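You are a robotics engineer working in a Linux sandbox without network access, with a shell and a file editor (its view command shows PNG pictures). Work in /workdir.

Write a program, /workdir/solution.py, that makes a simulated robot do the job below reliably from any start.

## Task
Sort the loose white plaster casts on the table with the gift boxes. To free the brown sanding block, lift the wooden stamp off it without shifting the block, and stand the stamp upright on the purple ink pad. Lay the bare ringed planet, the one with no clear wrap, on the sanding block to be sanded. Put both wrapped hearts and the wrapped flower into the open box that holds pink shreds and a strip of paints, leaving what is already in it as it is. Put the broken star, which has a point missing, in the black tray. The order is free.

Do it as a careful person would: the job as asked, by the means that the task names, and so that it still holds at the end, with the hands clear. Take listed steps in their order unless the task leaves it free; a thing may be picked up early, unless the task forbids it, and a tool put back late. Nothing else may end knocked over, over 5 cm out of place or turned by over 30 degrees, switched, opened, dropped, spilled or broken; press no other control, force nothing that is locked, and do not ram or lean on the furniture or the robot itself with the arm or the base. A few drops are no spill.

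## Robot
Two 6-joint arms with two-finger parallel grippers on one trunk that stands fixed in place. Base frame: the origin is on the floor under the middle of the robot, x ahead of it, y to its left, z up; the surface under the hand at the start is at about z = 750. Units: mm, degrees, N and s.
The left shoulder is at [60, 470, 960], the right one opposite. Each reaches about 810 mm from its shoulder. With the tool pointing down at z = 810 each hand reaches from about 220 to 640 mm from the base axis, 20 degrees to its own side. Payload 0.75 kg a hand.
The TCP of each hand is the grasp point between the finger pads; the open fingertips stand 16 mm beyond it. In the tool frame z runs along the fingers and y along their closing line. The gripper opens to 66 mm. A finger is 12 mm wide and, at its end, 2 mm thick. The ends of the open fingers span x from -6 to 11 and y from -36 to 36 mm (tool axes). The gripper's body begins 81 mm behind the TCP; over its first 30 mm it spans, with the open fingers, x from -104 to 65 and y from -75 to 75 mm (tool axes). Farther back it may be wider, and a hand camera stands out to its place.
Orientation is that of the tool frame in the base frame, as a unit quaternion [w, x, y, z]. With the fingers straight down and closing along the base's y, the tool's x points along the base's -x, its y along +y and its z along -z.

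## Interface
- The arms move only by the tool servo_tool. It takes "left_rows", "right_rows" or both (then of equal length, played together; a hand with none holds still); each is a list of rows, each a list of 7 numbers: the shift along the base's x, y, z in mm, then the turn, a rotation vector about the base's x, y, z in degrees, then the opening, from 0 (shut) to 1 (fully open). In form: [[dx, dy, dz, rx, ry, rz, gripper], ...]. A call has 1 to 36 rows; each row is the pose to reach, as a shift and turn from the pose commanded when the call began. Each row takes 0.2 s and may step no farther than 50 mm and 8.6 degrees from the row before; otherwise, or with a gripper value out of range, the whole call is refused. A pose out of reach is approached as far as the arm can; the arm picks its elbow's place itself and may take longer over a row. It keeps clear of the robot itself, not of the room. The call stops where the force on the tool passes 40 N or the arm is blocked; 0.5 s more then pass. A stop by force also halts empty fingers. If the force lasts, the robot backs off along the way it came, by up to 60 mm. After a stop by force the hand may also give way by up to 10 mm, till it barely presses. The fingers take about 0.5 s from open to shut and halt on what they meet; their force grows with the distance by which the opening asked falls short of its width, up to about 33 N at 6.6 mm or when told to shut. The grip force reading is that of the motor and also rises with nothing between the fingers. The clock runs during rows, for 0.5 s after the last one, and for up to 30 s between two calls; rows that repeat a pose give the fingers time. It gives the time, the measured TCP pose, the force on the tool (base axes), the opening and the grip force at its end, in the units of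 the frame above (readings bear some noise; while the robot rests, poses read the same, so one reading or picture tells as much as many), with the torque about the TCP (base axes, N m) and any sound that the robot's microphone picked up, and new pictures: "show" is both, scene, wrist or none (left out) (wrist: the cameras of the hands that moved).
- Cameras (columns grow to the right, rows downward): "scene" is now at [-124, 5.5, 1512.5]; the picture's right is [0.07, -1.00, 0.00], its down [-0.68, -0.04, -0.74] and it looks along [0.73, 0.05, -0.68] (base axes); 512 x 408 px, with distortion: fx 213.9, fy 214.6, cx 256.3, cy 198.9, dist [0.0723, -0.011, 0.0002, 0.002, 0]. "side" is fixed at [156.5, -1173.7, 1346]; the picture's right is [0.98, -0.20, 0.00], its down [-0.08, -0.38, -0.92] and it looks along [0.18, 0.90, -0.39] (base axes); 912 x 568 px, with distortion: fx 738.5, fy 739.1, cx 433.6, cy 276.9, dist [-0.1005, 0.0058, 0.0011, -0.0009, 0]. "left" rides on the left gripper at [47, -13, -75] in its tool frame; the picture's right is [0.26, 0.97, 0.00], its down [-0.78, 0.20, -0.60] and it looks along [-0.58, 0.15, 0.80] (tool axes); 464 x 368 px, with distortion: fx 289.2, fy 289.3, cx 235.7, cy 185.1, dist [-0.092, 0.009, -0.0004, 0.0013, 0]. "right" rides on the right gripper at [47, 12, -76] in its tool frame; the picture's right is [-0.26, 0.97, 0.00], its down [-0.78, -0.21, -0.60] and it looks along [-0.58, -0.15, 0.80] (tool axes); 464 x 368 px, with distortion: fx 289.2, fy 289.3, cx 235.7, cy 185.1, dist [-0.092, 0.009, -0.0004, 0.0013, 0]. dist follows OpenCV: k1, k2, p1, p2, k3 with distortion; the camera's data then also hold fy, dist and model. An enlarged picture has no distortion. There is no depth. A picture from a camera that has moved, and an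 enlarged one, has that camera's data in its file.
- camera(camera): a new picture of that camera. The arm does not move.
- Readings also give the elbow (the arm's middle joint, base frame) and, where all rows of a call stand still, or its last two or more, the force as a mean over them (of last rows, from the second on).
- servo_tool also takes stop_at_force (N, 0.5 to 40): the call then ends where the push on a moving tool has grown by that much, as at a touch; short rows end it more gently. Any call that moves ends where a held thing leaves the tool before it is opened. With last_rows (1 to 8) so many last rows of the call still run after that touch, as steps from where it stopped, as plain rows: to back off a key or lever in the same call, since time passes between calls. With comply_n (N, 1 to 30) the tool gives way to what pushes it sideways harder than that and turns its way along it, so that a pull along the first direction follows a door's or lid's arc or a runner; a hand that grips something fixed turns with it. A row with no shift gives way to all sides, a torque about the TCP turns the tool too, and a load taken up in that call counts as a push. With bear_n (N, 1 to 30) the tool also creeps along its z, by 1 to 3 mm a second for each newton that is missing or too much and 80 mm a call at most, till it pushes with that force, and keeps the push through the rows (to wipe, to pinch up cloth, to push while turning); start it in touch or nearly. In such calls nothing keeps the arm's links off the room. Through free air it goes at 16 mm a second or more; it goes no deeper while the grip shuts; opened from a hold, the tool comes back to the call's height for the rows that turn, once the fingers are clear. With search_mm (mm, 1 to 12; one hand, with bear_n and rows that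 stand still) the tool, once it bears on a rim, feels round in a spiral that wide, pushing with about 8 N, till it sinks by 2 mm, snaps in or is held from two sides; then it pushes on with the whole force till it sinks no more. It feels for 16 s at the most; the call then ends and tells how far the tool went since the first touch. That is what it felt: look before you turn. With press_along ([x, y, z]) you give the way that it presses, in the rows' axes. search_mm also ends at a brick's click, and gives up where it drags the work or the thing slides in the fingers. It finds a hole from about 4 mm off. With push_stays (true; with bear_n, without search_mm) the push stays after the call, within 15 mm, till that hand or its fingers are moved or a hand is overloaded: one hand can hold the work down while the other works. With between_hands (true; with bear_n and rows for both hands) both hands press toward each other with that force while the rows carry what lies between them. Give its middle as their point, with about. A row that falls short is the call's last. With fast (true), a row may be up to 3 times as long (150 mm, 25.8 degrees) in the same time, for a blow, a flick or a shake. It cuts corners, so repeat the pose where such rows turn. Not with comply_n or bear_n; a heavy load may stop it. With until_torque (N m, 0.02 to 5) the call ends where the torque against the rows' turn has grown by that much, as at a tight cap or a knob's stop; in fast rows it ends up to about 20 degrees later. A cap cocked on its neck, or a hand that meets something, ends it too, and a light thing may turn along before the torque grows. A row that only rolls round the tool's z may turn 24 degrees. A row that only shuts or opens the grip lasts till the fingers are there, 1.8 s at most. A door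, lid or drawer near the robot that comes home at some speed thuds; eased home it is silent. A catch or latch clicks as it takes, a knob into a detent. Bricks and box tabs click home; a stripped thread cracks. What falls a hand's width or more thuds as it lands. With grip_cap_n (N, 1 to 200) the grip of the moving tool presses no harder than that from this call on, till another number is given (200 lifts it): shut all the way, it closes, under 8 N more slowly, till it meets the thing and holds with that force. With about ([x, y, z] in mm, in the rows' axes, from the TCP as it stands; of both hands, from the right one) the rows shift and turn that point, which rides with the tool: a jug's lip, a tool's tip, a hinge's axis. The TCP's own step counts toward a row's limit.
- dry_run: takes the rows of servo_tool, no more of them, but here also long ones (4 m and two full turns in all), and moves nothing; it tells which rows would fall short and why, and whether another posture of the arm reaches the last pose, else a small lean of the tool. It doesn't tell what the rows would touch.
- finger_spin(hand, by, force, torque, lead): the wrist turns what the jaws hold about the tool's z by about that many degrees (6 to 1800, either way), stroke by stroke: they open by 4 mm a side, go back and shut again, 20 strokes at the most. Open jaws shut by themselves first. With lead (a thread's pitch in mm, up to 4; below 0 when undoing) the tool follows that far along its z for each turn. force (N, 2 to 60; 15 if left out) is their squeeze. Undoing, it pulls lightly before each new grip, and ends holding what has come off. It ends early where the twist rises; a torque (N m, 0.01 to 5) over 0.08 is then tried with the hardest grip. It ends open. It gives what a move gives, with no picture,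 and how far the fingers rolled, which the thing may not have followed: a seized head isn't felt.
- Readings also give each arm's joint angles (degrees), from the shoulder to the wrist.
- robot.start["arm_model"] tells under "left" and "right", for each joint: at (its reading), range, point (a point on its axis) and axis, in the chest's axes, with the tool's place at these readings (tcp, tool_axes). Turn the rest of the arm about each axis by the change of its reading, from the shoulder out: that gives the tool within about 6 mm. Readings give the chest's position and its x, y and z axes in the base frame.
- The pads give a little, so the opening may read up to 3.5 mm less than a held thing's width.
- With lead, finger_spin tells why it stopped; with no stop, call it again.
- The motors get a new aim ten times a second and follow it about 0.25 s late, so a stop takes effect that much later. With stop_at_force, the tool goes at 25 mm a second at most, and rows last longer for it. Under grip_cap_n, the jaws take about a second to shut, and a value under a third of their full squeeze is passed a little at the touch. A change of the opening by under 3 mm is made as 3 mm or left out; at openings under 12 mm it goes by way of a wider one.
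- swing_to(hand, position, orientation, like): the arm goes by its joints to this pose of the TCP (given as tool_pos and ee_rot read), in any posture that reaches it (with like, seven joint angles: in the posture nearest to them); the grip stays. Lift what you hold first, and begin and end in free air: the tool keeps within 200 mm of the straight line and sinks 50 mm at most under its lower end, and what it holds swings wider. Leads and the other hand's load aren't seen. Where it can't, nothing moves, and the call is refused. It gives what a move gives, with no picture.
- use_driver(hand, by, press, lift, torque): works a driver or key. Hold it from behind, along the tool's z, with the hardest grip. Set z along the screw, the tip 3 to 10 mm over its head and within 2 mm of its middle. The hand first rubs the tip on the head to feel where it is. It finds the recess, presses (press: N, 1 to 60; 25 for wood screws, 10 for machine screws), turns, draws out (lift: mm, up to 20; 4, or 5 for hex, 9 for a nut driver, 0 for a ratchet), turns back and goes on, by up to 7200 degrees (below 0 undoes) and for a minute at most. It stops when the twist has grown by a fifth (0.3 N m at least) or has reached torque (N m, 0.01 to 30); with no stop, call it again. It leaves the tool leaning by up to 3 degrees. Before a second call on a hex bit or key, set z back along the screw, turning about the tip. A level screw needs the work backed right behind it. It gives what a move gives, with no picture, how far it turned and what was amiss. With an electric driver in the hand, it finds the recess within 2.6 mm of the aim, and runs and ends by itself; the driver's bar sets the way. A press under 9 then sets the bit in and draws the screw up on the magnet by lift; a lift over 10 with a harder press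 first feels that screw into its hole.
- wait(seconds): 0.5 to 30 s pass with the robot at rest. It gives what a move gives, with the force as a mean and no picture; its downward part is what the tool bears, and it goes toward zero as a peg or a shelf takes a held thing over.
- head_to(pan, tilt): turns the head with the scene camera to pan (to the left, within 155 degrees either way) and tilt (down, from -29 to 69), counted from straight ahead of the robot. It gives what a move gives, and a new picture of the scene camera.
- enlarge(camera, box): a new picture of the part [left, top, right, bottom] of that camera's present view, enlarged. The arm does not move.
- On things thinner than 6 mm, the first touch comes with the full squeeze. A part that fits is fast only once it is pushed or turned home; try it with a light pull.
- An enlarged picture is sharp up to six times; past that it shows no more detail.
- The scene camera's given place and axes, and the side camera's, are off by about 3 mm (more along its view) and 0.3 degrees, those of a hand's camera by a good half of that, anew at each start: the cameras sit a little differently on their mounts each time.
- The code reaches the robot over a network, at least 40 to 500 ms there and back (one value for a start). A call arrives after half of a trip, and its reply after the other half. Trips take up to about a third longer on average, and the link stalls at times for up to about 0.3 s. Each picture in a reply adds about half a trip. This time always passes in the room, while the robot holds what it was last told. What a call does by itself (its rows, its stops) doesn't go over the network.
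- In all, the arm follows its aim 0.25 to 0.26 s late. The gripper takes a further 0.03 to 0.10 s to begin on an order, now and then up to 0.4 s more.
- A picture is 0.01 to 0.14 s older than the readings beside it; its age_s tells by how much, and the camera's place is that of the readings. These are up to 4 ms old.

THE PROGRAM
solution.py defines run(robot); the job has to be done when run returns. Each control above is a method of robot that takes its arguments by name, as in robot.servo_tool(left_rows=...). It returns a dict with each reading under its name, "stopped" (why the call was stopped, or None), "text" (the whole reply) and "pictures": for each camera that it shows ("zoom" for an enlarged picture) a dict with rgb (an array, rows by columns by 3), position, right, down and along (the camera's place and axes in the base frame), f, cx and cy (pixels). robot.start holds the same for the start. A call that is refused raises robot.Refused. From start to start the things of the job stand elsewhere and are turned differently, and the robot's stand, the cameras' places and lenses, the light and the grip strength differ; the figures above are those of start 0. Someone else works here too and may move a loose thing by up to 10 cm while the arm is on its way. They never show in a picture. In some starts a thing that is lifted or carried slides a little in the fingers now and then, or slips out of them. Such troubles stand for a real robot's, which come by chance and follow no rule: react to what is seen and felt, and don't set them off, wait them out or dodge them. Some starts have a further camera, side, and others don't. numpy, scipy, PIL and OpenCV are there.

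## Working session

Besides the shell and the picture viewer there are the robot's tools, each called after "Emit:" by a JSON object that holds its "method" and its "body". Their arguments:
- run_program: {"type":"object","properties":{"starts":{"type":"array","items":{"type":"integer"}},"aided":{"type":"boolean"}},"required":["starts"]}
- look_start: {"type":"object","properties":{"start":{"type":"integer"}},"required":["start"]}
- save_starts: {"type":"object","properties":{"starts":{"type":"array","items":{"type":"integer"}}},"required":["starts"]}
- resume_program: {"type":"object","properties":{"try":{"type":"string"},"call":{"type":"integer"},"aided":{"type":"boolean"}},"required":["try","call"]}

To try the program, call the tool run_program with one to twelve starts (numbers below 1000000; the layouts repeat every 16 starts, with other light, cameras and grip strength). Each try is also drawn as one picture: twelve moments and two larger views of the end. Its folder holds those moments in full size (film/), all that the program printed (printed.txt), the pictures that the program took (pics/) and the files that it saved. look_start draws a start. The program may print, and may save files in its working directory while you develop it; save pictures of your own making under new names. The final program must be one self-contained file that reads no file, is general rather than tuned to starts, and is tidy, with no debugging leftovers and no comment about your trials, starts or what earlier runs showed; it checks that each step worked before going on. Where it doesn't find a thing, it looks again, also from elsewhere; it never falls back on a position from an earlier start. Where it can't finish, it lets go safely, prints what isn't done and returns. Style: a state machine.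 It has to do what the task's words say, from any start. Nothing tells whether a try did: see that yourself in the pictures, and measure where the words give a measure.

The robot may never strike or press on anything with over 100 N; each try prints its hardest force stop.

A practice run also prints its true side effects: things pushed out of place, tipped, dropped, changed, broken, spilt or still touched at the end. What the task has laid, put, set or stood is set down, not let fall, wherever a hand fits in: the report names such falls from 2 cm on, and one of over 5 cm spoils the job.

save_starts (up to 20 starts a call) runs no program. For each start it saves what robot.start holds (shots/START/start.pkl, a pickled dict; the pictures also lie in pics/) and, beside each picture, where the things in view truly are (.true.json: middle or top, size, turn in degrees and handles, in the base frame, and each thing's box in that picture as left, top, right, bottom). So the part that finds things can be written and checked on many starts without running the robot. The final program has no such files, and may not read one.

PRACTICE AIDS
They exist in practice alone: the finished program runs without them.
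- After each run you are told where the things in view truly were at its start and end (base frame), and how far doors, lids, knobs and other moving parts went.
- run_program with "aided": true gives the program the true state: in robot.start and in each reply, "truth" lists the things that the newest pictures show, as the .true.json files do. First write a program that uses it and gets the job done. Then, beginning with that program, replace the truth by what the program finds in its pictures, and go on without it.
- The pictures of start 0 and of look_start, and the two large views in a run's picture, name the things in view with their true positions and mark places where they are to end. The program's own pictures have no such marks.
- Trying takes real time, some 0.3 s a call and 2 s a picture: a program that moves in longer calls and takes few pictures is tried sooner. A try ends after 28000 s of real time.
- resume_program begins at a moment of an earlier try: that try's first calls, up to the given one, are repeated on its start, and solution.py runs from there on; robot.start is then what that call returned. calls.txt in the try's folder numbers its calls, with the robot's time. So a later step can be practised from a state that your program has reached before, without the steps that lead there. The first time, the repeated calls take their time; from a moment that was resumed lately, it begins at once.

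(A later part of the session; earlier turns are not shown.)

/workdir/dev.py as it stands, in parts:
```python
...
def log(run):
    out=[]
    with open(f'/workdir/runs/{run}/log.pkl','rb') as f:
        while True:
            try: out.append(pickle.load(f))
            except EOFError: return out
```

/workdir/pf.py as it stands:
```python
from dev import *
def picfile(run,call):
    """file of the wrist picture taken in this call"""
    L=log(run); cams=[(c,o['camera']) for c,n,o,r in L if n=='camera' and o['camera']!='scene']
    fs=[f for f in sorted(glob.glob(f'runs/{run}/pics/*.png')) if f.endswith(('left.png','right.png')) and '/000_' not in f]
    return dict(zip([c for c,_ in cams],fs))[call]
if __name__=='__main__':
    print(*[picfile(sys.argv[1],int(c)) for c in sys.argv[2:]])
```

```bash
cd /workdir && cat src/g_plan.py
```

```text
# --------------------------------------------------------------------------
# Planning grasps and ways that keep the hand clear
# --------------------------------------------------------------------------

BASE = Pose.level(0, 0, 0, 0)
TABLE = Solid.upright(BASE, 700, 0, 520, 900, 0, 0, TABLE_Z)
ROBOT = [Solid.upright(BASE, 0, 0, 180, 700, 0, 0, 835)] + [
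    Solid.upright(BASE, *shoulder[:2], 70, 70, 70, 0, 1020) for shoulder in SHOULDERS.values()]
HAND_BLOCKS = [((-17, -77, -98), (32, 77, -70)), ((45, -25, -88), (68, 25, -62)), ((-105, -23, -143), (-60, 23, -103)),
               ((-60, -25, -140), (25, 25, -120)), ((-30, -25, -215), (30, 25, -140))]
LEANS = range(-40, 41, 4)
SPONGE_DENT = 4.0
RELEASE = 6.0
PUSH = 32.0
ROOMY = 9.0
AWKWARD = 45.0


def hover(share=1.0):
    """The hand's pose, relative to a grasp, at this share of the way from which its camera sees the thing."""
    return Pose(np.array([8.0, 0.0, -70.0]) * share, np.eye(3))


def hand_points(gap):
    """Points on the fingers and the edges of the hand's parts, in the tool frame, each with a slack."""
    points = list(finger_points(gap).reshape(-1, 3))
    for low, high in HAND_BLOCKS:
        grid = np.array(list(itertools.product(*(np.linspace(a, b, (b - a) // 14 + 2) for a, b in zip(low, high)))))
        points += list(grid[((grid == low) | (grid == high)).sum(axis=1) >= 2])
    return np.c_[points, np.clip(0.04 * (17 - np.array(points)[:, 2]), 0, 4)]


def body_points(kind):
    """Points round a thing, in its own frame."""
    rims = [solid.outlines() for solid in Thing(kind, BASE).solids()]
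    return np.concatenate([outline for rim in rims for outline in (rim[0], rim[len(rim) // 2])])


def clearances(poses, points, solids):
    """For each hand pose, how far the points stay from the solids, less their slack."""
    at, axes = np.array([pose.at for pose in poses]), np.array([pose.axes for pose in poses])
    placed = points[:, :3] @ np.swapaxes(axes, 1, 2) + at[:, None]
    slack, least = points[:, 3], np.full(len(poses), 60.0)
    for solid in solids:
        near = solid.distance(at - 100 * axes[..., 2]) < 190
        if near.any():
            least[near] = np.minimum(least[near], (solid.distance(placed[near]) - slack).min(axis=1))
    return least


def sunk(solids, z):
    """The solids, with those that reach no higher than a floor at z moved out of the fingertips' way."""
    return [replace(solid, pose=solid.pose.shifted(-14 * UP)) if solid.pose.at[2] + solid.half[2] < z + 2 else solid
            for solid in solids]


def joint_path(side, corners, mm):
    """Joint readings along straight lines in joint space, in steps that move the hand little."""
    path = []
    for start, end in zip(corners, corners[1:]):
        _, _, at, axes = chain(side, np.linspace(start, end, 21))
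        length = np.linalg.norm(np.diff(at, axis=0), axis=1).max() * 20
        turn = np.linalg.norm(to_vector(axes[1:] @ np.swapaxes(axes[:-1], 1, 2)), axis=1).max() * 20
        path += list(np.linspace(start, end, int(max(length / mm, turn / 5.5, np.abs(end - start).max() / JOINT_STEP)) + 2)[1:])


def route_or_none(arm, goal, scene, margin=18.0):
    """A joint path through free air to a pose: straight, or by ways that rise and draw back at the ends."""
    solids, points = scene.solids() + ROBOT + [TABLE], hand_points(arm.opening)
    end, best = arm.joints_for([goal])[0], (-np.inf, None)
    needed = min(margin, clearances([arm.pose, goal], points, solids).min() - 1.5)
    lifts = [np.array([-back, 0, up]) for up, back in ((0, 0), (50, 0), (50, 40), (110, 0), (110, 45), (180, 20), (180, 70))]
    for first, last in sorted(itertools.product(lifts, lifts), key=lambda pair: np.abs(pair).sum()):
        between = arm.joints_for([arm.pose.shifted(first), goal.shifted(last)])
        corners = [arm.joints, *between[[first.any(), last.any()]], end]
        if np.isfinite(corners).all():
            room = clearances([arm.calibration.hand(q) for q in joint_path(arm.side, corners, 15)], points, solids).min()
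            best = max(best, (room, corners), key=lambda option: option[0])
            if room >= needed:
                break
    return joint_path(arm.side, best[1], 34) if best[0] >= min(needed, 4) else None


def route(arm, goal, scene):
    path = route_or_none(arm, goal, scene)
    if path is None:
        raise Trouble(f"no free way for the {arm.side} arm")
    return path


@dataclass(frozen=True)
class Goal:
    """A pose in which a thing may be set down, and how much it is disliked."""
    pose: Pose
    cost: float = 0.0
    slot: float = None


@dataclass(frozen=True)
class Move:
    """One arm takes one thing and sets it down elsewhere."""
    arm: Arm
    thing: Thing
    grip: Grip
    hold: Pose          # of the hand, in the thing's frame
    cost: float
    room: float
    goal: Goal = None
    target: Thing = None
    way: list = None    # poses of the thing between lifting and lowering; None for a push

    @property
    def grasp(self):
        return self.thing.pose @ self.hold


def discomfort(joints):
    """A cost for postures near a straight wrist or a stretched elbow; infinite beyond reach."""
    cost = 0.012 * np.maximum(35 - joints[:, 4], 0) ** 2 + 0.15 * np.maximum(40 - joints[:, 2], 0)
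    return np.nan_to_num(cost, nan=np.inf)


def tightness(room):
    return np.maximum(ROOMY - room, 0) + np.maximum(4 - room, 0) * 2


def best_apart(costs, gap):
    """The indices of a row of costs, best first, without those within the gap of a better one."""
    kept = []
    for index in np.argsort(costs):
        if all(abs(index - other) > gap for other in kept):
            kept.append(index)
    return kept


def grasps(arms, thing, grips, scene):
    """The ways to take the thing, best first."""
    solids, moves = sunk(scene.solids(without=thing) + ROBOT, thing.pose.at[2]), []
    options = list(itertools.product((0, 180), LEANS))
    for grip in grips:
        holds = [grip.hand(*option).shifted(-SPONGE_DENT * scene.is_soft(thing.pose.at) * UP) for option in options]
        stages = [[thing.pose @ hold @ hover(share) for hold in holds] for share in (0, 0.3, 0.6, 1)]
        rooms = np.min([clearances(poses, hand_points(grip.opening), solids) for poses in stages], axis=0)
        for arm in arms:
            start, above = arm.joints_for(stages[0]), arm.joints_for(stages[-1])
            costs = (np.maximum(discomfort(start), discomfort(above)) + tightness(rooms) + grip.cost
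                     + [0.004 * lean ** 2 for _, lean in options] + 0.004 * abs(thing.pose.at[1] - SHOULDERS[arm.side][1]))
            smooth = np.abs(start - above).max(axis=1) < 70
            costs = np.where(smooth & (rooms > -1), costs, np.inf)
            moves += [Move(arm, thing, grip, holds[index], costs[index], rooms[index])
                      for index in best_apart(costs, 2) if np.isfinite(costs[index])]
    return sorted(moves, key=lambda move: move.cost)


def loaded_points(move, opening, slack=0.0):
    body = move.hold.to_local(body_points(move.thing.kind))
    return np.r_[hand_points(opening), np.c_[body, np.full(len(body), slack)]]


def carry_ways(start, goal):
    """Level ways for a thing, lowest and straightest first: (cost, its poses from lifted to above the goal)."""
    ways = []
    for rise, back, turns_first in itertools.product((16, 24, 34, 48, 70, 100), (0, 12, 24, 40), (False, True)):
        level = max(start.at[2], goal.at[2]) + rise
        way = [end.shifted([-x, 0, level - end.at[2]]) for end, x in ((start, 0), (start, back), (goal, back), (goal, 0))]
        if turns_first:
            way[1] = Pose(way[1].at, goal.axes)
        ways.append((0.12 * rise + 0.16 * back + 0.3 * turns_first, way))
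    return sorted(ways, key=lambda option: option[0])


def carry_way(move, start, goal, scene):
    """The best way on which the hand and the held thing stay clear: (cost, poses of the thing)."""
    solids, points = scene.solids(without=move.thing) + ROBOT + [TABLE], loaded_points(move, move.grip.width)
    at_ends = clearances([start @ move.hold, goal @ move.hold], points, sunk(solids, max(start.at[2], goal.at[2]))).min()
    best = (np.inf, None)
    for cost, way in carry_ways(start, goal):
        if cost > best[0]:
            break
        hands = [pose @ move.hold for a, b in zip(way, way[1:]) for pose in [a, *a.line_to(b, 12, 6)]]
        joints = move.arm.joints_for([pose @ move.hold for pose in start.line_to(way[0])] + hands
                                     + [pose @ move.hold for pose in way[-1].line_to(goal)])
        if np.abs(np.diff(joints, axis=0)).max() < 35:
            room = clearances(hands, points, solids).min()
            if room > min(at_ends - 2, 1):
                best = min(best, (cost + tightness(room) + discomfort(joints).max(), way), key=lambda option: option[0])
    return best


def with_goal(move, goals, scene):
    """The move with the best of the goals that it can reach, or None."""
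    start = move.thing.pose
    solids = sunk(scene.solids(without=move.thing) + ROBOT, min(goal.pose.at[2] for goal in goals))
    joints = move.arm.joints_for([goal.pose @ move.hold for goal in goals])
    swings = np.abs(joints - move.arm.joints_for([move.grasp])).max(axis=1)
    costs = discomfort(joints) + 0.01 * swings + [goal.cost + 0.015 * abs(wrap(goal.pose.yaw - start.yaw)) for goal in goals]
    goals, costs = [goal for goal, swing in zip(goals, swings) if swing < 170], costs[swings < 170]
    if not goals:
        return None
    points, hands = loaded_points(move, move.grip.width + RELEASE, slack=-6.0), [goal.pose @ move.hold for goal in goals]
    rooms = np.min([clearances([hand.shifted(UP * rise) for hand in hands], points, solids) for rise in (0, 12)], axis=0)
    costs += tightness(rooms)
    for index in [index for index in np.argsort(costs) if rooms[index] > -2][:3]:
        cost, way = carry_way(move, start, goals[index].pose, scene)
        if way:
            return replace(move, cost=move.cost + costs[index] + cost, goal=goals[index], way=way)
    return None


def goals_at(target, thing, free_slots):
    """Where the thing may be set down on or in its target."""
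    yaws = thing.pose.yaw + np.arange(-150, 151, 10)
    if target.kind is BOX:
        slots = [slot for slot in free_slots if slot] or free_slots
        side = target.pose.to_local(thing.pose.at)[1]
        return [Goal(Pose.level(*target.pose.to_base([x, slot + y, BOX_FILL]), yaw),
                     0.1 * abs(x + 15) + 0.3 * abs(y) + 0.02 * abs(slot - side), slot)
                for slot in slots for x in (-15, -10) for y in (-3, 0, 3) for yaw in yaws]
    z = TABLE_Z + (TRAY_FLOOR if target.kind is TRAY else target.kind.height)
    half, goals = np.abs(target.kind.slices[0][:, :2]).max(axis=0), []
    for yaw in yaws:
        pose = Pose.level(*target.pose.at[:2], z, yaw)
        reach = np.abs(target.pose.to_local(pose.to_base(body_points(thing.kind)))[:, :2]).max(axis=0)
        goals.append(Goal(pose, (0.2 if thing.kind is PLANET else 0.7) * np.maximum(reach + 8 - half, 0).max()))
    return goals


def plan_move(arms, thing, goals, scene):
    """The best way to bring the thing to one of the goals, or None."""
    moves, best = grasps(arms, thing, thing.kind.grips, scene), None
    for count, move in enumerate(moves[:40]):
        if best and (move.cost > min(moves[0].cost + 10, best.cost) or count > 14):
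            break
        whole = with_goal(move, goals, scene)
        if whole and (best is None or whole.cost < best.cost):
            best = whole
    return best


def ease_at(arms, thing, pose, scene):
    """The cost of the best grasp if the thing lay in that pose."""
    moved = replace(thing, pose=pose)
    return min((move.cost for move in grasps(arms, moved, thing.kind.grips, scene.replaced(thing, moved))), default=np.inf)


def plan_push(arms, thing, scene):
    """A short push with the parted fingers that frees a thing from its neighbour, or None."""
    solids = sunk(scene.solids(without=thing) + ROBOT, thing.pose.at[2])
    for move in grasps(arms, thing, thing.kind.forks, scene):
        end = thing.pose.shifted(-PUSH * unit(thing.pose.axes @ [*move.grip.at[:2], 0]))
        hands = [pose @ move.hold for pose in thing.pose.line_to(end, 6)]
        rooms = clearances(hands, loaded_points(move, move.grip.width), solids)
        if rooms.min() > -1 and rooms[-1] > 4 and np.isfinite(move.arm.joints_for(hands)).all():
            return replace(move, goal=Goal(end))
    return None


def plan_shift(arms, thing, scene):
    """A short carry to a spot on the table from which the thing is easier to take, or None."""
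    x, y, _ = scene.one(BOX).pose.at
    solids, goals = scene.solids(without=thing), []
    for by, turn in itertools.product((-90, -45, 0, 45, 90), (-60, -30, 0, 30, 60)):
        pose = Pose.level(x + 15, np.clip(thing.pose.at[1] + by, y - 680, y + 300), TABLE_Z, thing.pose.yaw + turn)
        if min(solid.distance(pose.at + 10 * UP) for solid in solids) > 55:
            goals.append(Goal(pose, 2 * ease_at(arms, thing, pose, scene) + 0.02 * abs(by)))
    goals = [goal for goal in goals if goal.cost < 30]
    return plan_move(arms, thing, goals, scene) if goals else None


def plan_errand(arms, thing, target, scene, free_slots, may_prepare):
    """Moves toward the target, best first: the whole way if that is easy, else one that makes room."""
    direct = plan_move(arms, thing, goals_at(target, thing, free_slots), scene)
    moves = [replace(direct, target=target)] if direct else []
    if moves and direct.room >= 3 and direct.cost < AWKWARD:
        yield moves.pop()
    if may_prepare:
        prepared = plan_push(arms, thing, scene) or plan_shift(arms, thing, scene)
        moves += [replace(prepared, cost=prepared.cost + 12)] if prepared else []
    yield from sorted(moves, key=lambda move: move.cost)


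def release_opening(move, scene):
    """The widest opening for which there is room at the goal."""
    solids = sunk(scene.solids(without=move.thing), move.goal.pose.at[2])
    return max(np.linspace(move.grip.width + RELEASE, move.grip.opening, 4),
               key=lambda gap: (min(clearances([move.goal.pose @ move.hold], hand_points(gap), solids)[0], 5), gap))
```

```bash
cd /workdir && cat src/f_arm.py
```

```text
# --------------------------------------------------------------------------
# Learning where a hand truly is, from the table's pattern in its pictures
# --------------------------------------------------------------------------

PATCH = 11


def texture(chart):
    """The chart's fine pattern, freed of brightness and contrast."""
    seen = chart.seen.astype(np.float32)
    grey = np.log(chart.rgb.mean(axis=-1).clip(0) + 12)

    def mean(image, sigma):
        return blur(image * seen, sigma) / (blur(seen, sigma) + 1e-6)

    fine = mean(grey, 0.9) - mean(grey, 5)
    return np.float32(fine / np.sqrt(mean(fine * fine, 6) + 0.015 ** 2) * seen)


def sharp_peak(scores):
    """Where the scores peak, to a fraction of a step; None if the peak is low, at the border or a ridge."""
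    a, b = np.unravel_index(scores.argmax(), scores.shape)
    if scores[a, b] < 0.6 or min(a, b) == 0 or max(a, b) == len(scores) - 1:
        return None
    near = scores[a - 1:a + 2, b - 1:b + 2]
    twist = (near[0, 0] + near[2, 2] - near[0, 2] - near[2, 0]) / 4
    bend = np.array([[np.diff(near[:, 1], 2)[0], twist], [twist, np.diff(near[1], 2)[0]]])
    if np.linalg.eigvalsh(bend).max() > -0.015 / scores[a, b] ** 2:
        return None
    return [a, b] - np.linalg.solve(bend, [near[2, 1] - near[0, 1], near[1, 2] - near[1, 0]]) / 2


class Surface:
    """A level surface as the head camera saw it: the table, or the top of a thing with the given outline."""

    def __init__(self, view, solids, outline=None):
        if outline is None:
            self.chart = Chart.of(view, *WORK_AREA, TABLE_Z + 0.5)
        else:
            self.chart = Chart.of(view, outline.min(axis=0)[:2] - 60, outline.max(axis=0)[:2] + 60, outline[0, 2])
        z, shape = self.chart.corner[2], self.chart.seen.shape
        higher = [points for solid in solids for points in solid.outlines() if points[0, 2] > z + (outline is not None)]
        self.bare = cv2.erode(np.uint8(self.chart.seen & (silhouette(self.chart, higher, shape) == 0)), disc(6))
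        if outline is not None:
            self.bare &= silhouette(self.chart, [outline], shape)
        self.texture = texture(self.chart)

    def matches(self, view, reach):
        """Points of the surface, each with the point that seems to lie there in the view, sought within a reach."""
        corner, size = self.chart.corner, np.array(self.bare.shape)
        first = np.clip(view.pose.at[:2] - 260 - corner[:2], 0, size - 100).astype(int)
        last = np.minimum(first + 520, size)
        chart = Chart.of(view, corner[:2] + first, corner[:2] + last, corner[2])
        window = np.s_[first[0]:last[0], first[1]:last[1]]
        mine, known, wide = texture(chart), self.texture[window], PATCH + reach
        usable = cv2.erode(np.uint8(chart.seen), disc(PATCH + 3)) & self.bare[window]
        for i, j in np.argwhere(usable[wide:-wide:7, wide:-wide:7]) * 7 + wide:
            scores = cv2.matchTemplate(known[i - wide:i + wide + 1, j - wide:j + wide + 1],
                                       mine[i - PATCH:i + PATCH + 1, j - PATCH:j + PATCH + 1], cv2.TM_CCOEFF_NORMED)
            peak = sharp_peak(scores)
            if peak is not None:
                yield chart.corner + [*(peak - reach + [i, j]), 0], chart.corner + [i, j, 0]


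class TableMap:
    """The surfaces by which a hand's camera tells where it is."""

    def __init__(self, view, scene):
        self.view, solids = replace(view, rgb=blur(view.rgb, 3)), scene.solids() + [before_table(scene.one(BOX).pose, 26)]
        tops = [thing.outlines()[-1] for thing in scene.things if thing.kind in (BLOCK, PAD, SPONGE)]
        self.surfaces = [Surface(view, solids, outline) for outline in [None] + tops]

    def matches(self, view, reach):
        """Points on the surfaces and the pixels at which the view shows them."""
        pairs = np.reshape([pair for surface in self.surfaces for pair in surface.matches(view, reach)], (-1, 2, 3))
        return pairs[:, 0], view.project(pairs[:, 1])

    def colours(self, points):
        return sample(self.view.rgb, self.view.project(points))


class Calibration:
    """A Kalman filter over an arm's joint offsets, the shift of its base and the seat of its camera."""
    START = np.array([2, 1.5, 2, 4, 3, 3, 6, 6, 3, 1.5, 1.5, 1.5, 0.2, 0.2, 0.2])
    DRIFT = np.array([0.1, 0.1, 0.1, 0.3, 0.3, 0.3, 0.4, 0.4, 0.4, 0, 0, 0, 0, 0, 0])

    def __init__(self, side):
        self.side = side
        self.state = np.zeros(15)
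        self.spread = np.diag(self.START ** 2)
        self.gains = []     # for each picture learnt from, what scales its colours to those of the survey
        self.low = 0.0      # how much lower than the pictures say the fingertips were felt to be
        self.random = np.random.default_rng(0)

    def hand(self, joints):
        return forward(self.side, joints + self.state[:6]).shifted(self.state[6:9] - self.low * UP)

    def joints(self, poses):
        """The joint readings at which the hand truly has these poses."""
        at, axes = np.array([pose.at for pose in poses]), np.array([pose.axes for pose in poses])
        return inverse(self.side, at - self.state[6:9] + self.low * UP, axes) - self.state[:6]

    def corrected(self, view, joints, state=None):
        state = self.state if state is None else state
        seat = forward(self.side, joints).inverse() @ view.pose
        return replace(view, pose=forward(self.side, joints + state[:6]).shifted(state[6:9]) @ seat.nudged(state[9:]))

    def learn(self, view, joints, table):
        """Updates the filter from a picture; nothing changes unless enough of the table agrees."""
        spread, state = self.spread + np.diag(self.DRIFT ** 2), self.state

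        def change(slopes, misses, noise):
            slopes = slopes.reshape(-1, 15)
            posterior = np.linalg.inv(np.linalg.inv(spread) + slopes.T @ slopes / noise ** 2)
            return posterior @ slopes.T @ misses.ravel() / noise ** 2, posterior

        for reach in (18, 3) if self.gains else (42, 10, 3):
            guess = self.corrected(view, joints, state)
            points, pixels = table.matches(guess, reach)
            if len(points) < 15:
                return False
            slopes = np.stack([(self.corrected(view, joints, state + step).project(points) - guess.project(points)) / 0.01
                               for step in np.eye(15) * 0.01], axis=-1)
            misses = pixels - guess.project(points) + slopes @ (state - self.state)
            agree, tolerance = np.zeros(len(points), bool), 1.6 + reach / 14
            for _ in range(400 if reach > 8 else 60):
                few = self.random.choice(len(points), 3, replace=False)
                step, _ = change(slopes[few], misses[few], 0.7)
                if step @ np.linalg.solve(spread, step) < 30:
                    agree = max(agree, np.linalg.norm(misses - slopes @ step, axis=1) < tolerance, key=np.sum)
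            if agree.sum() < 15:
                return False
            step, posterior = change(slopes[agree], misses[agree], np.sqrt(agree.sum() / 15))
            state = self.state + step
        if agree.sum() < 20 or agree.mean() < 0.5:
            return False
        self.state, self.spread = state, posterior
        mine = sample(blur(np.nan_to_num(view.rgb), 4), pixels[agree])
        self.gains.append(np.median(np.nan_to_num(table.colours(points[agree])) / (mine + 0.5), axis=0))
        self.last = len(points), agree.sum()  # DEBUG
        return True


# --------------------------------------------------------------------------
# Driving an arm
# --------------------------------------------------------------------------

FULL_OPENING = 66.0
GRIP_FORCE = 20.0
LEAST_WRIST_BEND = 9.0
JOINT_STEP = 7.0
MOST_ROWS = 36
FEEL_STEP = 2.0


def finger_points(gap):
    """Points on the edges of each finger, in the tool frame."""
    points = []
    for z in (17, 11, 4, -4, -13, -24, -37, -50, -62):
        back, front = (np.interp(z, [-55, -50, 17], ends) for ends in ([-19, -25, -3.5], [19, 29, 8.5]))
        points += itertools.product((back, (back + front) / 2, front), gap / 2 + np.array([0, min(2 + 0.42 * (17 - z), 28)]), [z])
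    return np.array([points, np.multiply(points, [1, -1, 1])])


def sag_and_play(side, joints):
    """How far gravity turns each joint from its command, and how far friction lets it trail."""
    elbow, wrist, tcp, _ = chain(side, np.asarray(joints)[..., None, :] + np.r_[np.eye(6), np.zeros((1, 6))])
    heights = (0.92 * elbow + 0.84 * wrist + tcp)[..., 2] / 1000
    sag = np.degrees(heights[..., :6] - heights[..., 6:]) * [0, 1.32, 0.86, 2.58, 0.36, 0]
    return sag, [0.15, 0.4, 0.25, 0.19, 0.26, 0.21] + np.abs(sag) * [0, 0.51, 0.3, 0, 0, 0]


class Arm:
    """Moves one arm along joint paths, leading each joint by what friction and gravity hold it back."""

    def __init__(self, robot, side):
        self.robot, self.side = robot, side
        self.calibration = Calibration(side)
        self.opening = FULL_OPENING
        self.read(robot.start)
        self.command = forward(side, self.joints + sag_and_play(side, self.joints)[0])
        self.free_moves = 0

    def read(self, reply):
        w, x, y, z = reply[self.side + "_ee_rot"]
        at = np.array(reply[self.side + "_tool_pos"], float)
        self.joints = inverse(self.side, at, Rotation.from_quat([x, y, z, w]).as_matrix())
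        self.gap, self.force = reply[self.side + "_finger_gap"], np.array(reply[self.side + "_force"])

    @property
    def pose(self):
        return self.calibration.hand(self.joints)

    def joints_for(self, poses):
        """Joint readings for the poses; NaN where one is beyond reach or the wrist is too straight."""
        joints = self.calibration.joints(poses)
        good = ((joints > JOINT_LOW + 3) & (joints < JOINT_HIGH - 3)).all(axis=1)
        good &= (joints[:, 4] > LEAST_WRIST_BEND) & (joints[:, 2] > 12)
        return np.where(good[:, None], joints, np.nan)

    def servo(self, commands, **options):
        """Commands the poses in turn, in steps that the robot takes, and rests at the last."""
        poses = [pose for a, b in zip([self.command] + commands, commands + commands[-1:]) for pose in a.line_to(b, 48, 8.2)]
        for first in range(0, len(poses), MOST_ROWS):
            part = poses[first:first + MOST_ROWS]
            rows = [[*map(float, self.command.step_to(pose)), self.opening / FULL_OPENING] for pose in part]
            reply = self.robot.servo_tool(**{self.side + "_rows": rows}, **options)
            self.read(reply)
            self.command = part[-1]
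            stopped = reply["stopped"] or ("it fell short" if "short" in reply["text"] else None)
            if stopped:
                self.command, self.free_moves = forward(self.side, self.joints), 0
                raise Trouble(f"the {self.side} arm was stopped: {stopped}")

    def run(self, path, free=True):
        """Goes through the joint readings. A miss in free air corrects the idea of the commanded pose."""
        sags, plays = sag_and_play(self.side, [self.joints, *path])
        lead = np.nan_to_num(inverse(self.side, self.command.at, self.command.axes) - self.joints - sags[0])
        trail, before, aims = np.clip(lead / plays[0], -1, 1), self.joints, []
        for joints, sag, play in zip(path, sags[1:], plays[1:]):
            moves = np.abs(joints - before) > 0.04
            trail, before = np.where(moves, np.sign(joints - before), trail), np.where(moves, joints, before)
            aims.append(joints + sag + trail * play)
        self.servo([forward(self.side, aim) for aim in aims])
        if free:
            self.free_moves += 1
            gain = max(1 / self.free_moves, 0.3)
            self.command = forward(self.side, aims[-1] + gain * np.clip(self.joints - path[-1], -1.5, 1.5))

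    def feel_down(self, lowest):
        """Sinks in small steps till the hand bears on something; tells whether it did above that height."""
        idle = 15.0
        for _ in range(18):
            if self.force[2] > max(idle + 5, 11):
                debug_feel(self, lowest, "touch")  # DEBUG
                return True
            if self.pose.at[2] < lowest + FEEL_STEP / 2:
                break
            idle = min(idle, self.force[2])
            debug_feel(self, lowest)  # DEBUG
            self.servo([self.command.shifted(-FEEL_STEP * UP)])
        debug_feel(self, lowest, "none")  # DEBUG
        return False

    def ease_up(self, mm):
        """Takes the load off what the hand bears on, and rises by about so much."""
        goal = self.pose.shifted(mm * UP)
        self.run(self.line(goal), free=False)
        for _ in range(4):
            if self.pose.at[2] > goal.at[2] - 0.7:
                break
            self.servo([self.command.shifted(1.5 * UP)])

    def line(self, *poses, mm=8.0):
        """The joint path along straight lines through the poses, with a pause at each corner."""
        corners = [self.pose, *poses]
        stops = [pose for a, b in zip(corners, corners[1:]) for pose in [a, *a.line_to(b, mm)]]
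        path = [self.joints]
        for joints in self.calibration.joints(stops[1:]):
            step = np.abs(joints - path[-1]).max()
            if not step < 60:
                raise Trouble(f"the {self.side} arm can't follow a straight line there")
            path += list(np.linspace(path[-1], joints, int(step / JOINT_STEP) + 2)[1:])
        return np.array(path[1:])

    def set_fingers(self, opening):
        self.opening = float(np.clip(opening, 0, FULL_OPENING))
        try:
            self.servo([self.command], grip_cap_n=GRIP_FORCE)
        except Trouble:     # a stop halts the fingers, too
            self.servo([self.command], grip_cap_n=GRIP_FORCE)

    def look(self, table):
        """The hand camera's view without the fingers, after learning from it where the hand is."""
        view = View.of(self.robot.camera(camera=self.side)["pictures"][self.side])
        rgb = np.float32(view.rgb)
        for finger in finger_points(self.gap):
            pixels = view.project(forward(self.side, self.joints).to_base(finger))
            cv2.fillConvexPoly(rgb, cv2.convexHull(np.int32(pixels[pixels[:, 0] > -9999])), (np.nan,) * 3)
        self.calibration.learn(replace(view, rgb=rgb), self.joints, table)
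        gain = np.median(self.calibration.gains or [1.0], axis=0)
        return self.calibration.corrected(replace(view, rgb=rgb * gain), self.joints)
```

```bash
cd /workdir && cat dev.py devlib.py | head -80; cat src/z_debug.py; python3 - <<'E'
from dev import *
L=log('018_start107')
for c,n,o,r in L:
    if 43<=c<=49:
        rows=o.get('right_rows')
        print(c,n,None if rows is None else (len(rows),np.round(rows,1).tolist()[:12]))
        print('   ',r.get('right_tool_pos'),r.get('right_force'),r.get('right_joint angles'),r.get('stopped'))
E
```

```text
import glob,pickle,sys,os,json,time
def load(*parts,g=None):
    g={} if g is None else g
    for f in sorted(glob.glob('/workdir/src/*.py')):
        if not parts or os.path.basename(f)[0] in parts: exec(compile(open(f).read(),f,'exec'),g)
    return g
def surveys(g):
    import numpy as np
    out={}
    for f in ['runs/003_start0','runs/004_start13']+sorted(glob.glob('runs/005_start*')):
        if not os.path.exists(f+'/log.pkl'): continue
        D=pickle.load(open(f+'/log.pkl','rb')); s=int(f.split('start')[1])
        out[s]=g['stitch']([g['View'].of(z) for z in D['Z']],*g['WORK_AREA'])
    return out
def truth(s):
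    T={}
    for f in glob.glob(f'/workdir/shots/{s%16}/pics/*.true.json'):
        for t in json.load(open(f))['things']: T[(t['name'],tuple(t.get('centre',t.get('top'))))]=t
    return [(k[0],k[1],t.get('yaw')) for k,t in sorted(T.items())]
def show(rgb): 
    import numpy as np
    return np.clip(np.nan_to_num(rgb),0,255).astype(np.uint8)[...,::-1]
def view_of(g,f):
    import numpy as np
    rgb,at,axes,focal,centre=pickle.load(open(f,'rb'))
    return g['View'](rgb.astype(np.float32),g['Pose'](at,axes),focal,centre,np.zeros(5))
def log(run):
    out=[]
    with open(f'/workdir/runs/{run}/log.pkl','rb') as f:
        while True:
            try: out.append(pickle.load(f))
            except EOFError: return out
import numpy as np, cv2, pickle
from scipy.spatial.transform import Rotation as Rot
def rv(v): return Rot.from_rotvec(np.radians(v)).as_matrix()
def vr(R): return np.degrees(Rot.from_matrix(R).as_rotvec())
def q2R(q): return Rot.from_quat([q[1],q[2],q[3],q[0]]).as_matrix()
DOWN=np.diag([-1.,1,-1])
def toolR(yaw,lean,side=0): return rv([0,0,yaw])@rv([side,0,0])@rv([0,-lean,0])@DOWN
def proj(p, X):
    d=np.array(X,float)-p['position']
    z=d@p['along']; x=d@p['right']/z; y=d@p['down']/z
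    k=p.get('dist',np.zeros(5)); r2=x*x+y*y; s=1+k[0]*r2+k[1]*r2*r2
    xd=x*s+2*k[2]*x*y+k[3]*(r2+2*x*x); yd=y*s+k[2]*(r2+2*y*y)+2*k[3]*x*y
    return np.stack([p['cx']+p['f']*xd, p['cy']+p.get('fy',p['f'])*yd],-1)
class A:
    def __init__(s,robot,side,log):
        s.r=robot; s.side=side; s.log=log
        s.last=robot.start
        s.p=np.array(s.last[side+'_tool_pos']); s.R=q2R(s.last[side+'_ee_rot']); s.g=1
    def pose(s): return np.array(s.last[s.side+'_tool_pos']),q2R(s.last[s.side+'_ee_rot'])
    def go(s,p,R=None,g=None,step=30,hold=0,**kw):
        R=s.R if R is None else R; g=s.g if g is None else g
        d=np.array(p,float)-s.p; w=vr(R@s.R.T)
        n=int(max(1,np.ceil(np.linalg.norm(d)/step),np.ceil(np.linalg.norm(w)/7)))
        rows=[[*(d*k/n),*(w*k/n),g] for k in range(1,n+1)]
        rows+=[rows[-1]]*hold
        r=s.r.servo_tool(**{s.side+'_rows':[[float(x) for x in q] for q in rows]},**kw)
        s.p=np.array(p,float); s.R=R; s.g=g; s.last=r
        s.log.append(dict(side=s.side,cp=s.p,cR=s.R,g=g,r={k:v for k,v in r.items() if k!='truth'}))
        if r['stopped'] or 'short' in r['text']: print('!!',r['stopped'],[l for l in r['text'].split('\n') if 'short' in l])
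        return r
def zoom_at(robot,p,cam,X,half=43):
    u,v=proj(p,X); H,W=p['rgb'].shape[:2]; hv=half*H/W
    u=np.clip(u,half,W-half); v=np.clip(v,hv,H-hv)
    return robot.enlarge(camera=cam,box=[int(u-half),int(v-hv),int(u+half),int(v+hv)])['pictures']['zoom']
UP=305.85; FORE=300.; HAND=200.; BEND=11.22
TOOL=np.array([[0,0,1.],[0,1,0],[-1,0,0]])
def Rx(a): c,s=np.cos(np.radians(a)),np.sin(np.radians(a)); return np.array([[1,0,0],[0,c,-s],[0,s,c]])
def Ry(a): c,s=np.cos(np.radians(a)),np.sin(np.radians(a)); return np.array([[c,0,s],[0,1,0],[-s,0,c]])
def Rz(a): c,s=np.cos(np.radians(a)),np.sin(np.radians(a)); return np.array([[c,-s,0],[s,c,0],[0,0,1]])
def sh(side): return np.array([60,470. if side=='left' else -470.,960])
def fk(side,q):
    B=Rz(q[0]); e=sh(side)+B@Ry(q[1]+BEND)@[0,0,UP]; F=B@Ry(q[1]+q[2]-90); w=e+F[:,0]*FORE
    R=F@Rx(q[3])@Ry(q[4])@Rx(q[5])@TOOL
    return w+HAND*R[:,2],R
def ik(side,p,R,like=None):
    w=p-HAND*R[:,2]-sh(side); az=np.degrees(np.arctan2(w[1],w[0])); r=np.hypot(w[0],w[1]); h=w[2]; d=np.hypot(r,h)
    e=np.arctan2(h,r)+np.arccos((UP*UP+d*d-FORE*FORE)/(2*UP*d)); q2=90-np.degrees(e)-BEND
    f=np.degrees(np.arctan2(h-UP*np.sin(e),r-UP*np.cos(e))); q3=90-f-q2
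np.set_printoptions(precision=1, suppress=True, linewidth=200)
COUNT = itertools.count()
CALLS = [0, 0.0]


def note(*words):
    with open("debug.txt", "a") as file:
        print(*words, file=file)


def debug_state(state):
    if state.__name__ in ("choose", "recover", "search", "carry", "finish"):
        note("[%s call %d t %.0f]" % (state.__name__, *CALLS))


def debug_trouble(trouble):
    import traceback
    note("TROUBLE", trouble, "call", CALLS[0], "" if isinstance(trouble, Trouble) else traceback.format_exc())


def debug_draw(chart, things, name, scale=1):
    image = np.ascontiguousarray(np.clip(chart.rgb, 0, 255).astype(np.uint8)[..., ::-1])
    image = cv2.resize(image, None, fx=scale, fy=scale, interpolation=cv2.INTER_CUBIC)
    for thing in things:
        mask = silhouette(chart, thing.outlines(), image.shape[:2], -0.5 + 0.5 / scale, scale)
        cv2.drawContours(image, cv2.findContours(mask, cv2.RETR_EXTERNAL, cv2.CHAIN_APPROX_NONE)[0], -1, (0, 255, 0), 1)
    cv2.imwrite(f"d{next(COUNT):02d}_{name}.jpg", image[::-1, ::-1])


def debug_scene(job, view):
    import pickle
    note("scene:", "; ".join("%s %.0f %.0f %.0f y%.0f s%.2f" % (t.kind.name.split()[-1], *t.pose.at, t.pose.yaw, t.score) for t in job.scene.things))
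    if view is not None:
        pickle.dump((view.rgb.astype(np.float16), view.pose.at, view.pose.axes, view.focal, view.centre), open(f"survey{next(COUNT):02d}.pkl", "wb"))
        debug_draw(Chart.of(view, *WORK_AREA, TABLE_Z + 10), job.scene.things, "scene")


def debug_cal(arm, across):
    note("  cal", arm.side, across, len(arm.calibration.gains), getattr(arm.calibration, "last", None), arm.calibration.state[:9])


FELT = []


def debug_feel(arm, lowest, end=None):
    FELT.append("%.1f/%.0f" % (arm.pose.at[2] - lowest, arm.force[2]))
    if end:
        note("  feel", *FELT, end)
        FELT.clear()


def debug_move(job):
    m = job.move
    g = m.grasp; z = g.axes[:, 2]; yaw = np.degrees(np.arctan2(-g.axes[0, 1], g.axes[1, 1])); q = m.arm.joints_for([g])[0]
    lean = np.degrees(np.arcsin(z @ [np.cos(np.radians(yaw)), np.sin(np.radians(yaw)), 0]))
    w = 'PUSH' if not m.way else 'up%d bk%d' % (m.way[0].at[2] - max(m.goal.pose.at[2], m.thing.pose.at[2]), m.way[0].at[0] - m.way[1].at[0])
    note('MOVE %s%s: %s y%d l%d q5=%d room%.0f turn%d %s slot %s cost%.0f to %s' % ("" if m.target else "PRE ", m.thing.kind.name, m.arm.side, round(yaw), round(lean), q[4], m.room, round(wrap(m.goal.pose.yaw - m.thing.pose.yaw)), w, m.goal.slot, m.cost, m.goal.pose.at))


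def debug_look(job, finder, thing, found):
    arm = job.move.arm
    note("  look", thing.kind.name, "shift", (found.pose.at - thing.pose.at)[:2], "turn %.0f score %.2f" % (wrap(found.pose.yaw - thing.pose.yaw), found.score), "pics", len(arm.calibration.gains), "call", CALLS[0])
    debug_draw(finder.chart, [found], "look", 2)


def debug_at(arm, pose, what, show=None):
    note("  %s miss" % what, pose.step_to(arm.pose), "gap %.1f f %.0f" % (arm.gap, arm.force[2]))
    if show:
        arm.robot.camera(camera=arm.side)


class Logged:
    def __init__(self, robot):
        self.robot, self.start, self.Refused = robot, robot.start, robot.Refused

    def __getattr__(self, name):
        def call(**options):
            import pickle
            reply = getattr(self.robot, name)(**options)
            CALLS[:] = CALLS[0] + 1, reply.get("time_s", CALLS[1])
            if reply.get("stopped") or "short" in reply["text"] or "sound" in reply["text"] or "heard" in reply["text"]:
                note("  !! call", CALLS[0], " | ".join(line for line in reply["text"].split("\n") if not line.startswith(("left_", "right_", "chest", "head")))[:300], reply.get("stopped"))
            with open("log.pkl", "ab") as file:
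                pickle.dump((CALLS[0], name, options, {k: v for k, v in reply.items() if k != "pictures"}), file)
            return reply
        return callTraceback (most recent call last):
  File "<stdin>", line 6, in <module>
NameError: name 'np' is not defined. Did you mean: 'n'?
```

```bash
cd /workdir && cat src/d_things.py; cat mont.py
```

```text
# --------------------------------------------------------------------------
# What the things look like and how they can be held
# --------------------------------------------------------------------------

def ring(radius, count=36):
    """A closed outline; the radius is a number or a function of the angle in radians."""
    angles = np.linspace(0, 2 * np.pi, count, endpoint=False)
    return np.stack([np.cos(angles), np.sin(angles)], axis=1) * np.c_[radius(angles) if callable(radius) else radius]


def oblong(length, width, corner=2.0):
    arc = ring(corner, 16) @ turn_about(2, 11.25)[:2, :2].T
    return arc + np.sign(arc) * [length / 2 - corner, width / 2 - corner]


def mirrored(half):
    return np.array(half + [(-x, y) for x, y in reversed(half) if x], float)


def layers(outline, profile):
    """Level slices through a body, from an outline and its (height, scale) profile."""
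    heights, scales = np.transpose(profile)
    levels = np.linspace(heights[0], heights[-1], int(np.ceil((heights[-1] - heights[0]) / 2)) + 1)
    return [np.c_[outline * np.interp(z, heights, scales), np.full(len(outline), z)] for z in levels]


@dataclass(frozen=True)
class Solid:
    """A box whose upright edges are rounded."""
    pose: Pose
    half: np.ndarray
    rounding: float = 0.0

    @staticmethod
    def upright(frame, x, y, half_x, half_y, rounding, bottom, top):
        return Solid(frame @ Pose.level(x, y, (bottom + top) / 2, 0), np.array([half_x, half_y, (top - bottom) / 2]), rounding)

    def distance(self, points):
        """From the points to the surface; below zero inside."""
        beyond = np.abs(self.pose.to_local(points)) - self.half + [self.rounding, self.rounding, 0]
        x, y, z = np.moveaxis(beyond, -1, 0)
        flat = np.hypot(np.maximum(x, 0), np.maximum(y, 0)) + np.minimum(np.maximum(x, y), 0) - self.rounding
        return np.hypot(np.maximum(flat, 0), np.maximum(z, 0)) + np.minimum(np.maximum(flat, z), 0)

    def outlines(self):
        outline = oblong(*2 * self.half[:2], max(self.rounding, 0.1))
        return [self.pose.to_base(points) for points in layers(outline, [(-self.half[2], 1.0), (self.half[2], 1.0)])]


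@dataclass(frozen=True)
class Grip:
    """A way to hold a thing, in its own frame."""
    at: tuple           # the point midway between the two contacts
    across: float       # direction of the closing line
    width: float
    opening: float
    depth: float = 12.0  # where along the tool's z the pads touch
    cost: float = 0.0

    def hand(self, flip, lean):
        """The hand's pose; at any lean its fingertips come equally low."""
        axes = hand_axes(self.across - 90 + flip, lean)
        rise = 6 * abs(axes[2, 0]) - (17 - self.depth) * (1 + axes[2, 2])
        return Pose(self.at + rise * UP - axes @ [2.5, 0, self.depth], axes)


@dataclass(frozen=True, eq=False)
class Kind:
    name: str
    colour: str         # the key of its picture in Colours
    slices: list        # the part of it that shows in that colour
    period: float       # the turn after which it looks the same
    core: float         # radius of a disc that its colour about fills
    solids: list        # x, y, half length, half width, rounding, bottom, top
    grips: list = field(default_factory=list)
    forks: list = field(default_factory=list)   # places of the parted fingers from which they can push it along

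    @property
    def height(self):
        return max(solid[-1] for solid in self.solids)


WRAPPED = [(1, 1.0), (12, 1.0), (16, 0.86), (19, 0.6)]
HEART = Kind("heart", "plaster",
             layers(mirrored([(0, -28.5), (6, -23), (19, -10), (27, -1), (30.5, 6), (31, 12), (29, 19), (24, 24.5),
                              (17, 27), (9, 26), (0, 22.5)]), WRAPPED), 360, 20,
             [(15, 11, 17, 17, 17, 0, 20), (-15, 11, 17, 17, 17, 0, 20), (0, -1, 20, 20, 20, 0, 20),
              (0, -20, 8, 8, 8, 0, 18)],
             [Grip((7 * side, 3, 5), 90 - side * (46 + off), 55, 66, cost=abs(off) / 2) for side in (-1, 1) for off in (-7, 0, 7)])
FLOWER = Kind("flower", "plaster", layers(ring(lambda a: 27.4 + 1.7 * np.cos(6 * a), 72), WRAPPED), 60, 20,
              [(0, 0, 29, 29, 29, 0, 20)], [Grip((0, 0, 5), across, 53, 66) for across in (30, 90, 150)])
STAR = Kind("broken star", "plaster",
            layers(np.array([(0, -15.7), (22.3, -26.5), (19.3, -2), (36.5, 15), (28, 17.5), (16.7, 13.5), (6.3, 19),
                             (-3.7, 15), (-14.2, 18.7), (-25.7, 15.5), (-37, 16), (-19.7, -2), (-22.7, -26.5)]),
                   [(2, 1.0), (10, 1.0), (15, 0.84), (18, 0.6)]), 360, 20,
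            [(0, -3, 21, 22, 3, 0, 18), (0, 12, 36, 7, 5, 0, 16)],
            [Grip((0, -4, 5), 90, 43, 62)])
PLANET = Kind("planet", "plaster",
              layers(ring(22.7), [(7, 1.0), (13, 1.0), (17, 0.85), (20, 0.6)])
              + layers(ring(1.0) * [38, 11.5], [(7, 1.0), (11, 1.0), (14, 0.85)]), 180, 20,
              [(0, 0, 23, 23, 23, 0, 20), (0, 0, 38, 8, 8, 0, 14)],
              [Grip((0, 0, 5), across, 46, 62) for across in (90, 76, 104)],
              [Grip((0, side * y, 5), across, 54, 66, cost=17 - y + abs(across) / 3)
               for side in (-1, 1) for y in (13, 15, 17) for across in (-6, 0, 6)])
STAMP = Kind("stamp", "smooth tan",
             layers(oblong(59, 29), [(25, 1.0)])
             + layers(ring(1.0), [(26, 7), (42, 5.5), (52, 10.5), (62, 13.5), (70, 12.5), (78, 9.3)]), 180, 10,
             [(0, 0, 30.5, 15.5, 1, 0, 25), (0, 0, 15, 15, 15, 25, 78)],
             [Grip((0, 0, 65), across, 27, 60, -3) for across in range(0, 180, 15)])
BLOCK = Kind("sanding block", "tan", layers(oblong(109, 62, 3), [(31, 1.0)]), 180, 42, [(0, 0, 55, 31, 3, 0, 31)])
PAD = Kind("ink pad", "purple", layers(oblong(87, 55), [(14, 1.0)]), 180, 34, [(0, 0, 47, 32, 2, 0, 14.5)])
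SPONGE = Kind("sponge", "green", layers(oblong(94, 66, 6), [(32, 1.0)]), 180, 44, [(0, 0, 47, 33, 5, 0, 32)])
TRAY = Kind("black tray", "black", layers(oblong(148, 104, 11), [(23, 1.0)]), 180, 55,
            [(0, side * 48, 74, 4, 0, 0, 24) for side in (-1, 1)] + [(side * 70, 0, 4, 52, 0, 0, 24) for side in (-1, 1)])
BOX = Kind("open box", "paints", layers(oblong(108, 222), [(0, 1.0), (55, 1.0)]), 360, 0,
           [(side * 52, 0, 2, 111, 0, 0, 56) for side in (-1, 1)] + [(0, side * 107, 54, 4, 0, 0, 56) for side in (-1, 1)]
           + [(0, 0, 52, 105, 0, 0, 38), (27, 0, 14, 86, 10, 0, 50)])
CASTS = (HEART, FLOWER, STAR, PLANET)
TRAY_FLOOR = 4.0
BOX_SLOTS = (-63.0, 63.0, 0.0)      # places along the box for one cast each
BOX_FILL = 40.0                     # height of what already lies there
PAINT_POTS = {"pink": -71.0, "orange": -42.5, "grass": -14.0, "yellow": 14.5, "blue": 72.0}
PAINT_ROW, PAINT_TOP = 26.5, 50.0


def lid_of(box):
    """The open lid with its side flaps and tuck flap, from the pose of the box."""
    lid = box @ Pose(np.array([54.0, 0.0, 55.0]), turn_about(1, 25.0))
    return ([Solid.upright(lid, 0, 0, 2, 108, 0, 0, 108), Solid.upright(box, 97, 0, 4, 108, 0, 150, 203)]
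            + [Solid.upright(lid, -18, side * 112, 18, 5, 0, 12, 100) for side in (-1, 1)]
            + [Solid.upright(box, 76, side * 111, 22, 4, 0, 150, 198) for side in (-1, 1)])


def stacks_behind(box):
    """The stacked gift boxes against which the open box stands."""
    frame = Pose.level(*box.at, 0.0)
    return [Solid.upright(frame, 330, 190, 228, 300, 0, 0, 228), Solid.upright(frame, 330, -230, 225, 125, 0, 0, 172),
            Solid.upright(frame, 200, 422, 122, 58, 0, 168, 228), Solid.upright(frame, 200, 307, 104, 58, 0, 168, 228)]


def is_on_table(point, box):
    """Whether the point lies over the table that the open box stands on, not over the floor or the next table."""
    x, y, _ = point - box.at
    return x > -40 and -775 < y < 520


def before_table(box, mm=70.0):
    """What lies that far or farther before the middle of the open box, which stands at the table's edge."""
    return Solid.upright(Pose.level(*box.at, 0.0), -mm - 120, 0, 120, 1000, 0, 0, 2)


@dataclass(frozen=True, eq=False)
class Thing:
    """A thing where it was seen; its frame lies under its middle."""
    kind: Kind
    pose: Pose
    score: float = 1.0

    def outlines(self):
        return [self.pose.to_base(points) for points in self.kind.slices]

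    def solids(self):
        return [Solid.upright(self.pose, *solid) for solid in self.kind.solids]

    def covers(self, point, margin=0.0):
        """Whether the point lies over the thing, that far inside its edge."""
        half = np.abs(np.concatenate(self.kind.slices)[:, :2]).max(axis=0)
        return bool((np.abs(self.pose.to_local(point)[:2]) < half - margin).all())
import sys,cv2,numpy as np
def mont(files,out,cols=3,w=None,labels=True):
    ims=[cv2.imread(f) if isinstance(f,str) else f for f in files]
    if w is None: w=ims[0].shape[1]
    ims=[cv2.resize(i,(w,int(round(i.shape[0]*w/i.shape[1]))),interpolation=cv2.INTER_CUBIC if w>i.shape[1] else cv2.INTER_AREA) for i in ims]
    h=max(i.shape[0] for i in ims)
    rows=(len(ims)+cols-1)//cols
    M=np.zeros((rows*h,cols*w,3),np.uint8)
    for k,i in enumerate(ims):
        M[k//cols*h:k//cols*h+i.shape[0],k%cols*w:k%cols*w+w]=i
        if labels and isinstance(files[k],str): cv2.putText(M,files[k][-26:-4],(k%cols*w+3,k//cols*h+14),0,0.45,(0,255,255),1)
    cv2.imwrite(out,M)
if __name__=='__main__':
    mont(sys.argv[4:],sys.argv[1],int(sys.argv[2]),int(sys.argv[3]))
```

```bash
cd /workdir && python3 - <<'E'
from dev import *
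import numpy as np
L=log('018_start107')
for c,n,o,r in L:
    if 43<=c<=49:
        rows=o.get('right_rows')
        print(c,n,None if rows is None else (len(rows),np.round(rows,1).tolist()[:9]))
        print('   ',r.get('right_tool_pos'),r.get('right_force'),r.get('right_moment'),r.get('right_joint angles'),r.get('stopped'))
E
python3 pf.py 018_start107 46; python3 mont.py v/a.png 2 700 $(python3 pf.py 018_start107 46) runs/018_start107/d03_look.jpg runs/018_start107/film/03_85s.png runs/018_start107/film/04_117s.png
```

```text
43 servo_tool (2, [[0.0, 0.0, 0.0, 0.0, 0.0, 0.0, 0.0], [0.0, 0.0, 0.0, 0.0, 0.0, 0.0, 0.0]])
    [364.2, -46.4, 797.4] [-6.0, -6.2, 5.6] [-0.44, 0.15, -0.03] [56.3, 33.4, 0.0, 98.1, -12.2, 24.7, -159.3] None
44 servo_tool (36, [[2.3, 5.1, 32.3, 1.7, -1.0, 0.1, 0.0], [2.1, 4.7, 42.2, 1.7, -1.0, 0.1, 0.0], [1.8, 4.2, 52.1, 1.6, -1.0, 0.1, 0.0], [1.6, 3.7, 62.0, 1.6, -1.0, 0.0, 0.0], [1.6, 3.7, 62.0, 1.6, -1.0, 0.0, 0.0], [-1.2, 5.3, 62.1, 1.7, -1.1, -1.7, 0.0], [-4.4, 2.1, 41.5, -0.2, 0.2, -3.7, 0.0], [-5.5, 2.3, 41.5, -0.1, 0.2, -5.6, 0.0], [-6.5, 2.6, 41.6, -0.0, 0.2, -7.5, 0.0]])
    [280.6, 69.3, 838.0] [-7.2, -32.9, 0.3] [0.37, -0.21, 0.17] [76.0, 59.4, 0.0, 38.7, -25.0, 85.3, -80.3] None
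45 servo_tool (3, [[14.9, -1.2, 0.2, -0.0, -0.0, -0.3, 0.0], [28.1, -1.5, 1.0, -0.1, -0.4, -0.3, 0.0], [28.1, -1.5, 1.0, -0.1, -0.4, -0.3, 0.0]])
    [305.3, 69.4, 837.9] [-9.8, -33.9, -1.1] [0.38, -0.07, 0.12] [73.7, 62.3, 0.0, 32.9, -25.0, 86.9, -83.3] None
46 camera None
    None None None None None
47 servo_tool (11, [[2.2, 2.0, 22.3, 2.3, -0.6, 0.2, 0.0], [4.3, 0.4, 22.3, 2.2, -0.7, 0.3, 0.0], [4.3, 0.4, 22.3, 2.2, -0.7, 0.3, 0.0], [2.9, -4.1, -8.5, -0.1, 0.1, -0.1, 0.0], [2.9, -4.0, -12.3, -0.1, 0.1, -0.1, 0.0], [2.9, -4.0, -16.0, -0.1, 0.1, -0.1, 0.0], [2.9, -3.9, -19.8, -0.1, 0.1, -0.1, 0.0], [2.9, -3.9, -23.6, -0.1, 0.1, -0.1, 0.0], [2.9, -3.8, -27.4, -0.1, 0.1, -0.0, 0.0]])
    [309.8, 66.7, 838.5] [-7.7, -27.2, -1.9] [0.34, -0.16, 0.16] [73.3, 61.9, 0.0, 33.6, -25.1, 86.5, -83.6] stopped in row 4 (right hand): the force on the tool passed its limit at 40 N (the readings are from after the stop); the commanded pose is now the measured one
48 servo_tool (36, [[1.0, 3.3, 24.2, 1.7, -0.5, 0.0, 0.0], [2.1, 6.5, 48.4, 3.5, -1.1, 0.0, 0.0], [1.9, 5.7, 60.4, 3.5, -1.1, 0.0, 0.0], [1.9, 5.7, 60.4, 3.5, -1.1, 0.0, 0.0], [0.5, 4.9, 56.5, 2.9, -1.4, 4.4, 0.0], [-0.5, 4.3, 56.2, 2.8, -1.5, 8.3, 0.0], [-1.5, 3.7, 55.9, 2.7, -1.6, 12.3, 0.0], [-2.6, 3.1, 55.6, 2.5, -1.7, 16.2, 0.0], [-0.7, 1.2, 55.4, 2.4, -1.8, 19.8, 0.0]])
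    [366.0, -44.3, 875.4] [-9.9, -13.9, -0.5] [0.29, -0.28, 0.02] [55.7, 25.2, 0.0, 94.5, -6.1, 36.0, -165.2] None
49 servo_tool (23, [[-1.0, 3.4, 31.2, 2.2, -0.6, 0.1, 0.0], [-1.8, 1.1, 31.0, 1.6, -1.2, 0.1, 0.0], [-1.8, 1.1, 31.0, 1.6, -1.2, 0.1, 0.0], [-3.3, -1.2, 6.9, -0.3, 0.0, 0.2, 0.0], [-3.4, -1.1, 3.1, -0.3, 0.0, 0.2, 0.0], [-3.4, -1.1, -0.8, -0.3, 0.0, 0.2, 0.0], [-3.4, -1.1, -4.7, -0.2, 0.0, 0.2, 0.0], [-3.5, -1.0, -8.5, -0.2, 0.1, 0.2, 0.0], [-3.5, -1.0, -12.4, -0.2, 0.1, 0.2, 0.0]])
    [365.9, -43.6, 818.6] [2.9, 2.9, 5.8] [-0.36, 0.27, -0.06] [55.7, 31.1, 0.0, 97.2, -7.8, 27.2, -163.4] None
runs/018_start107/pics/057_right.png
```

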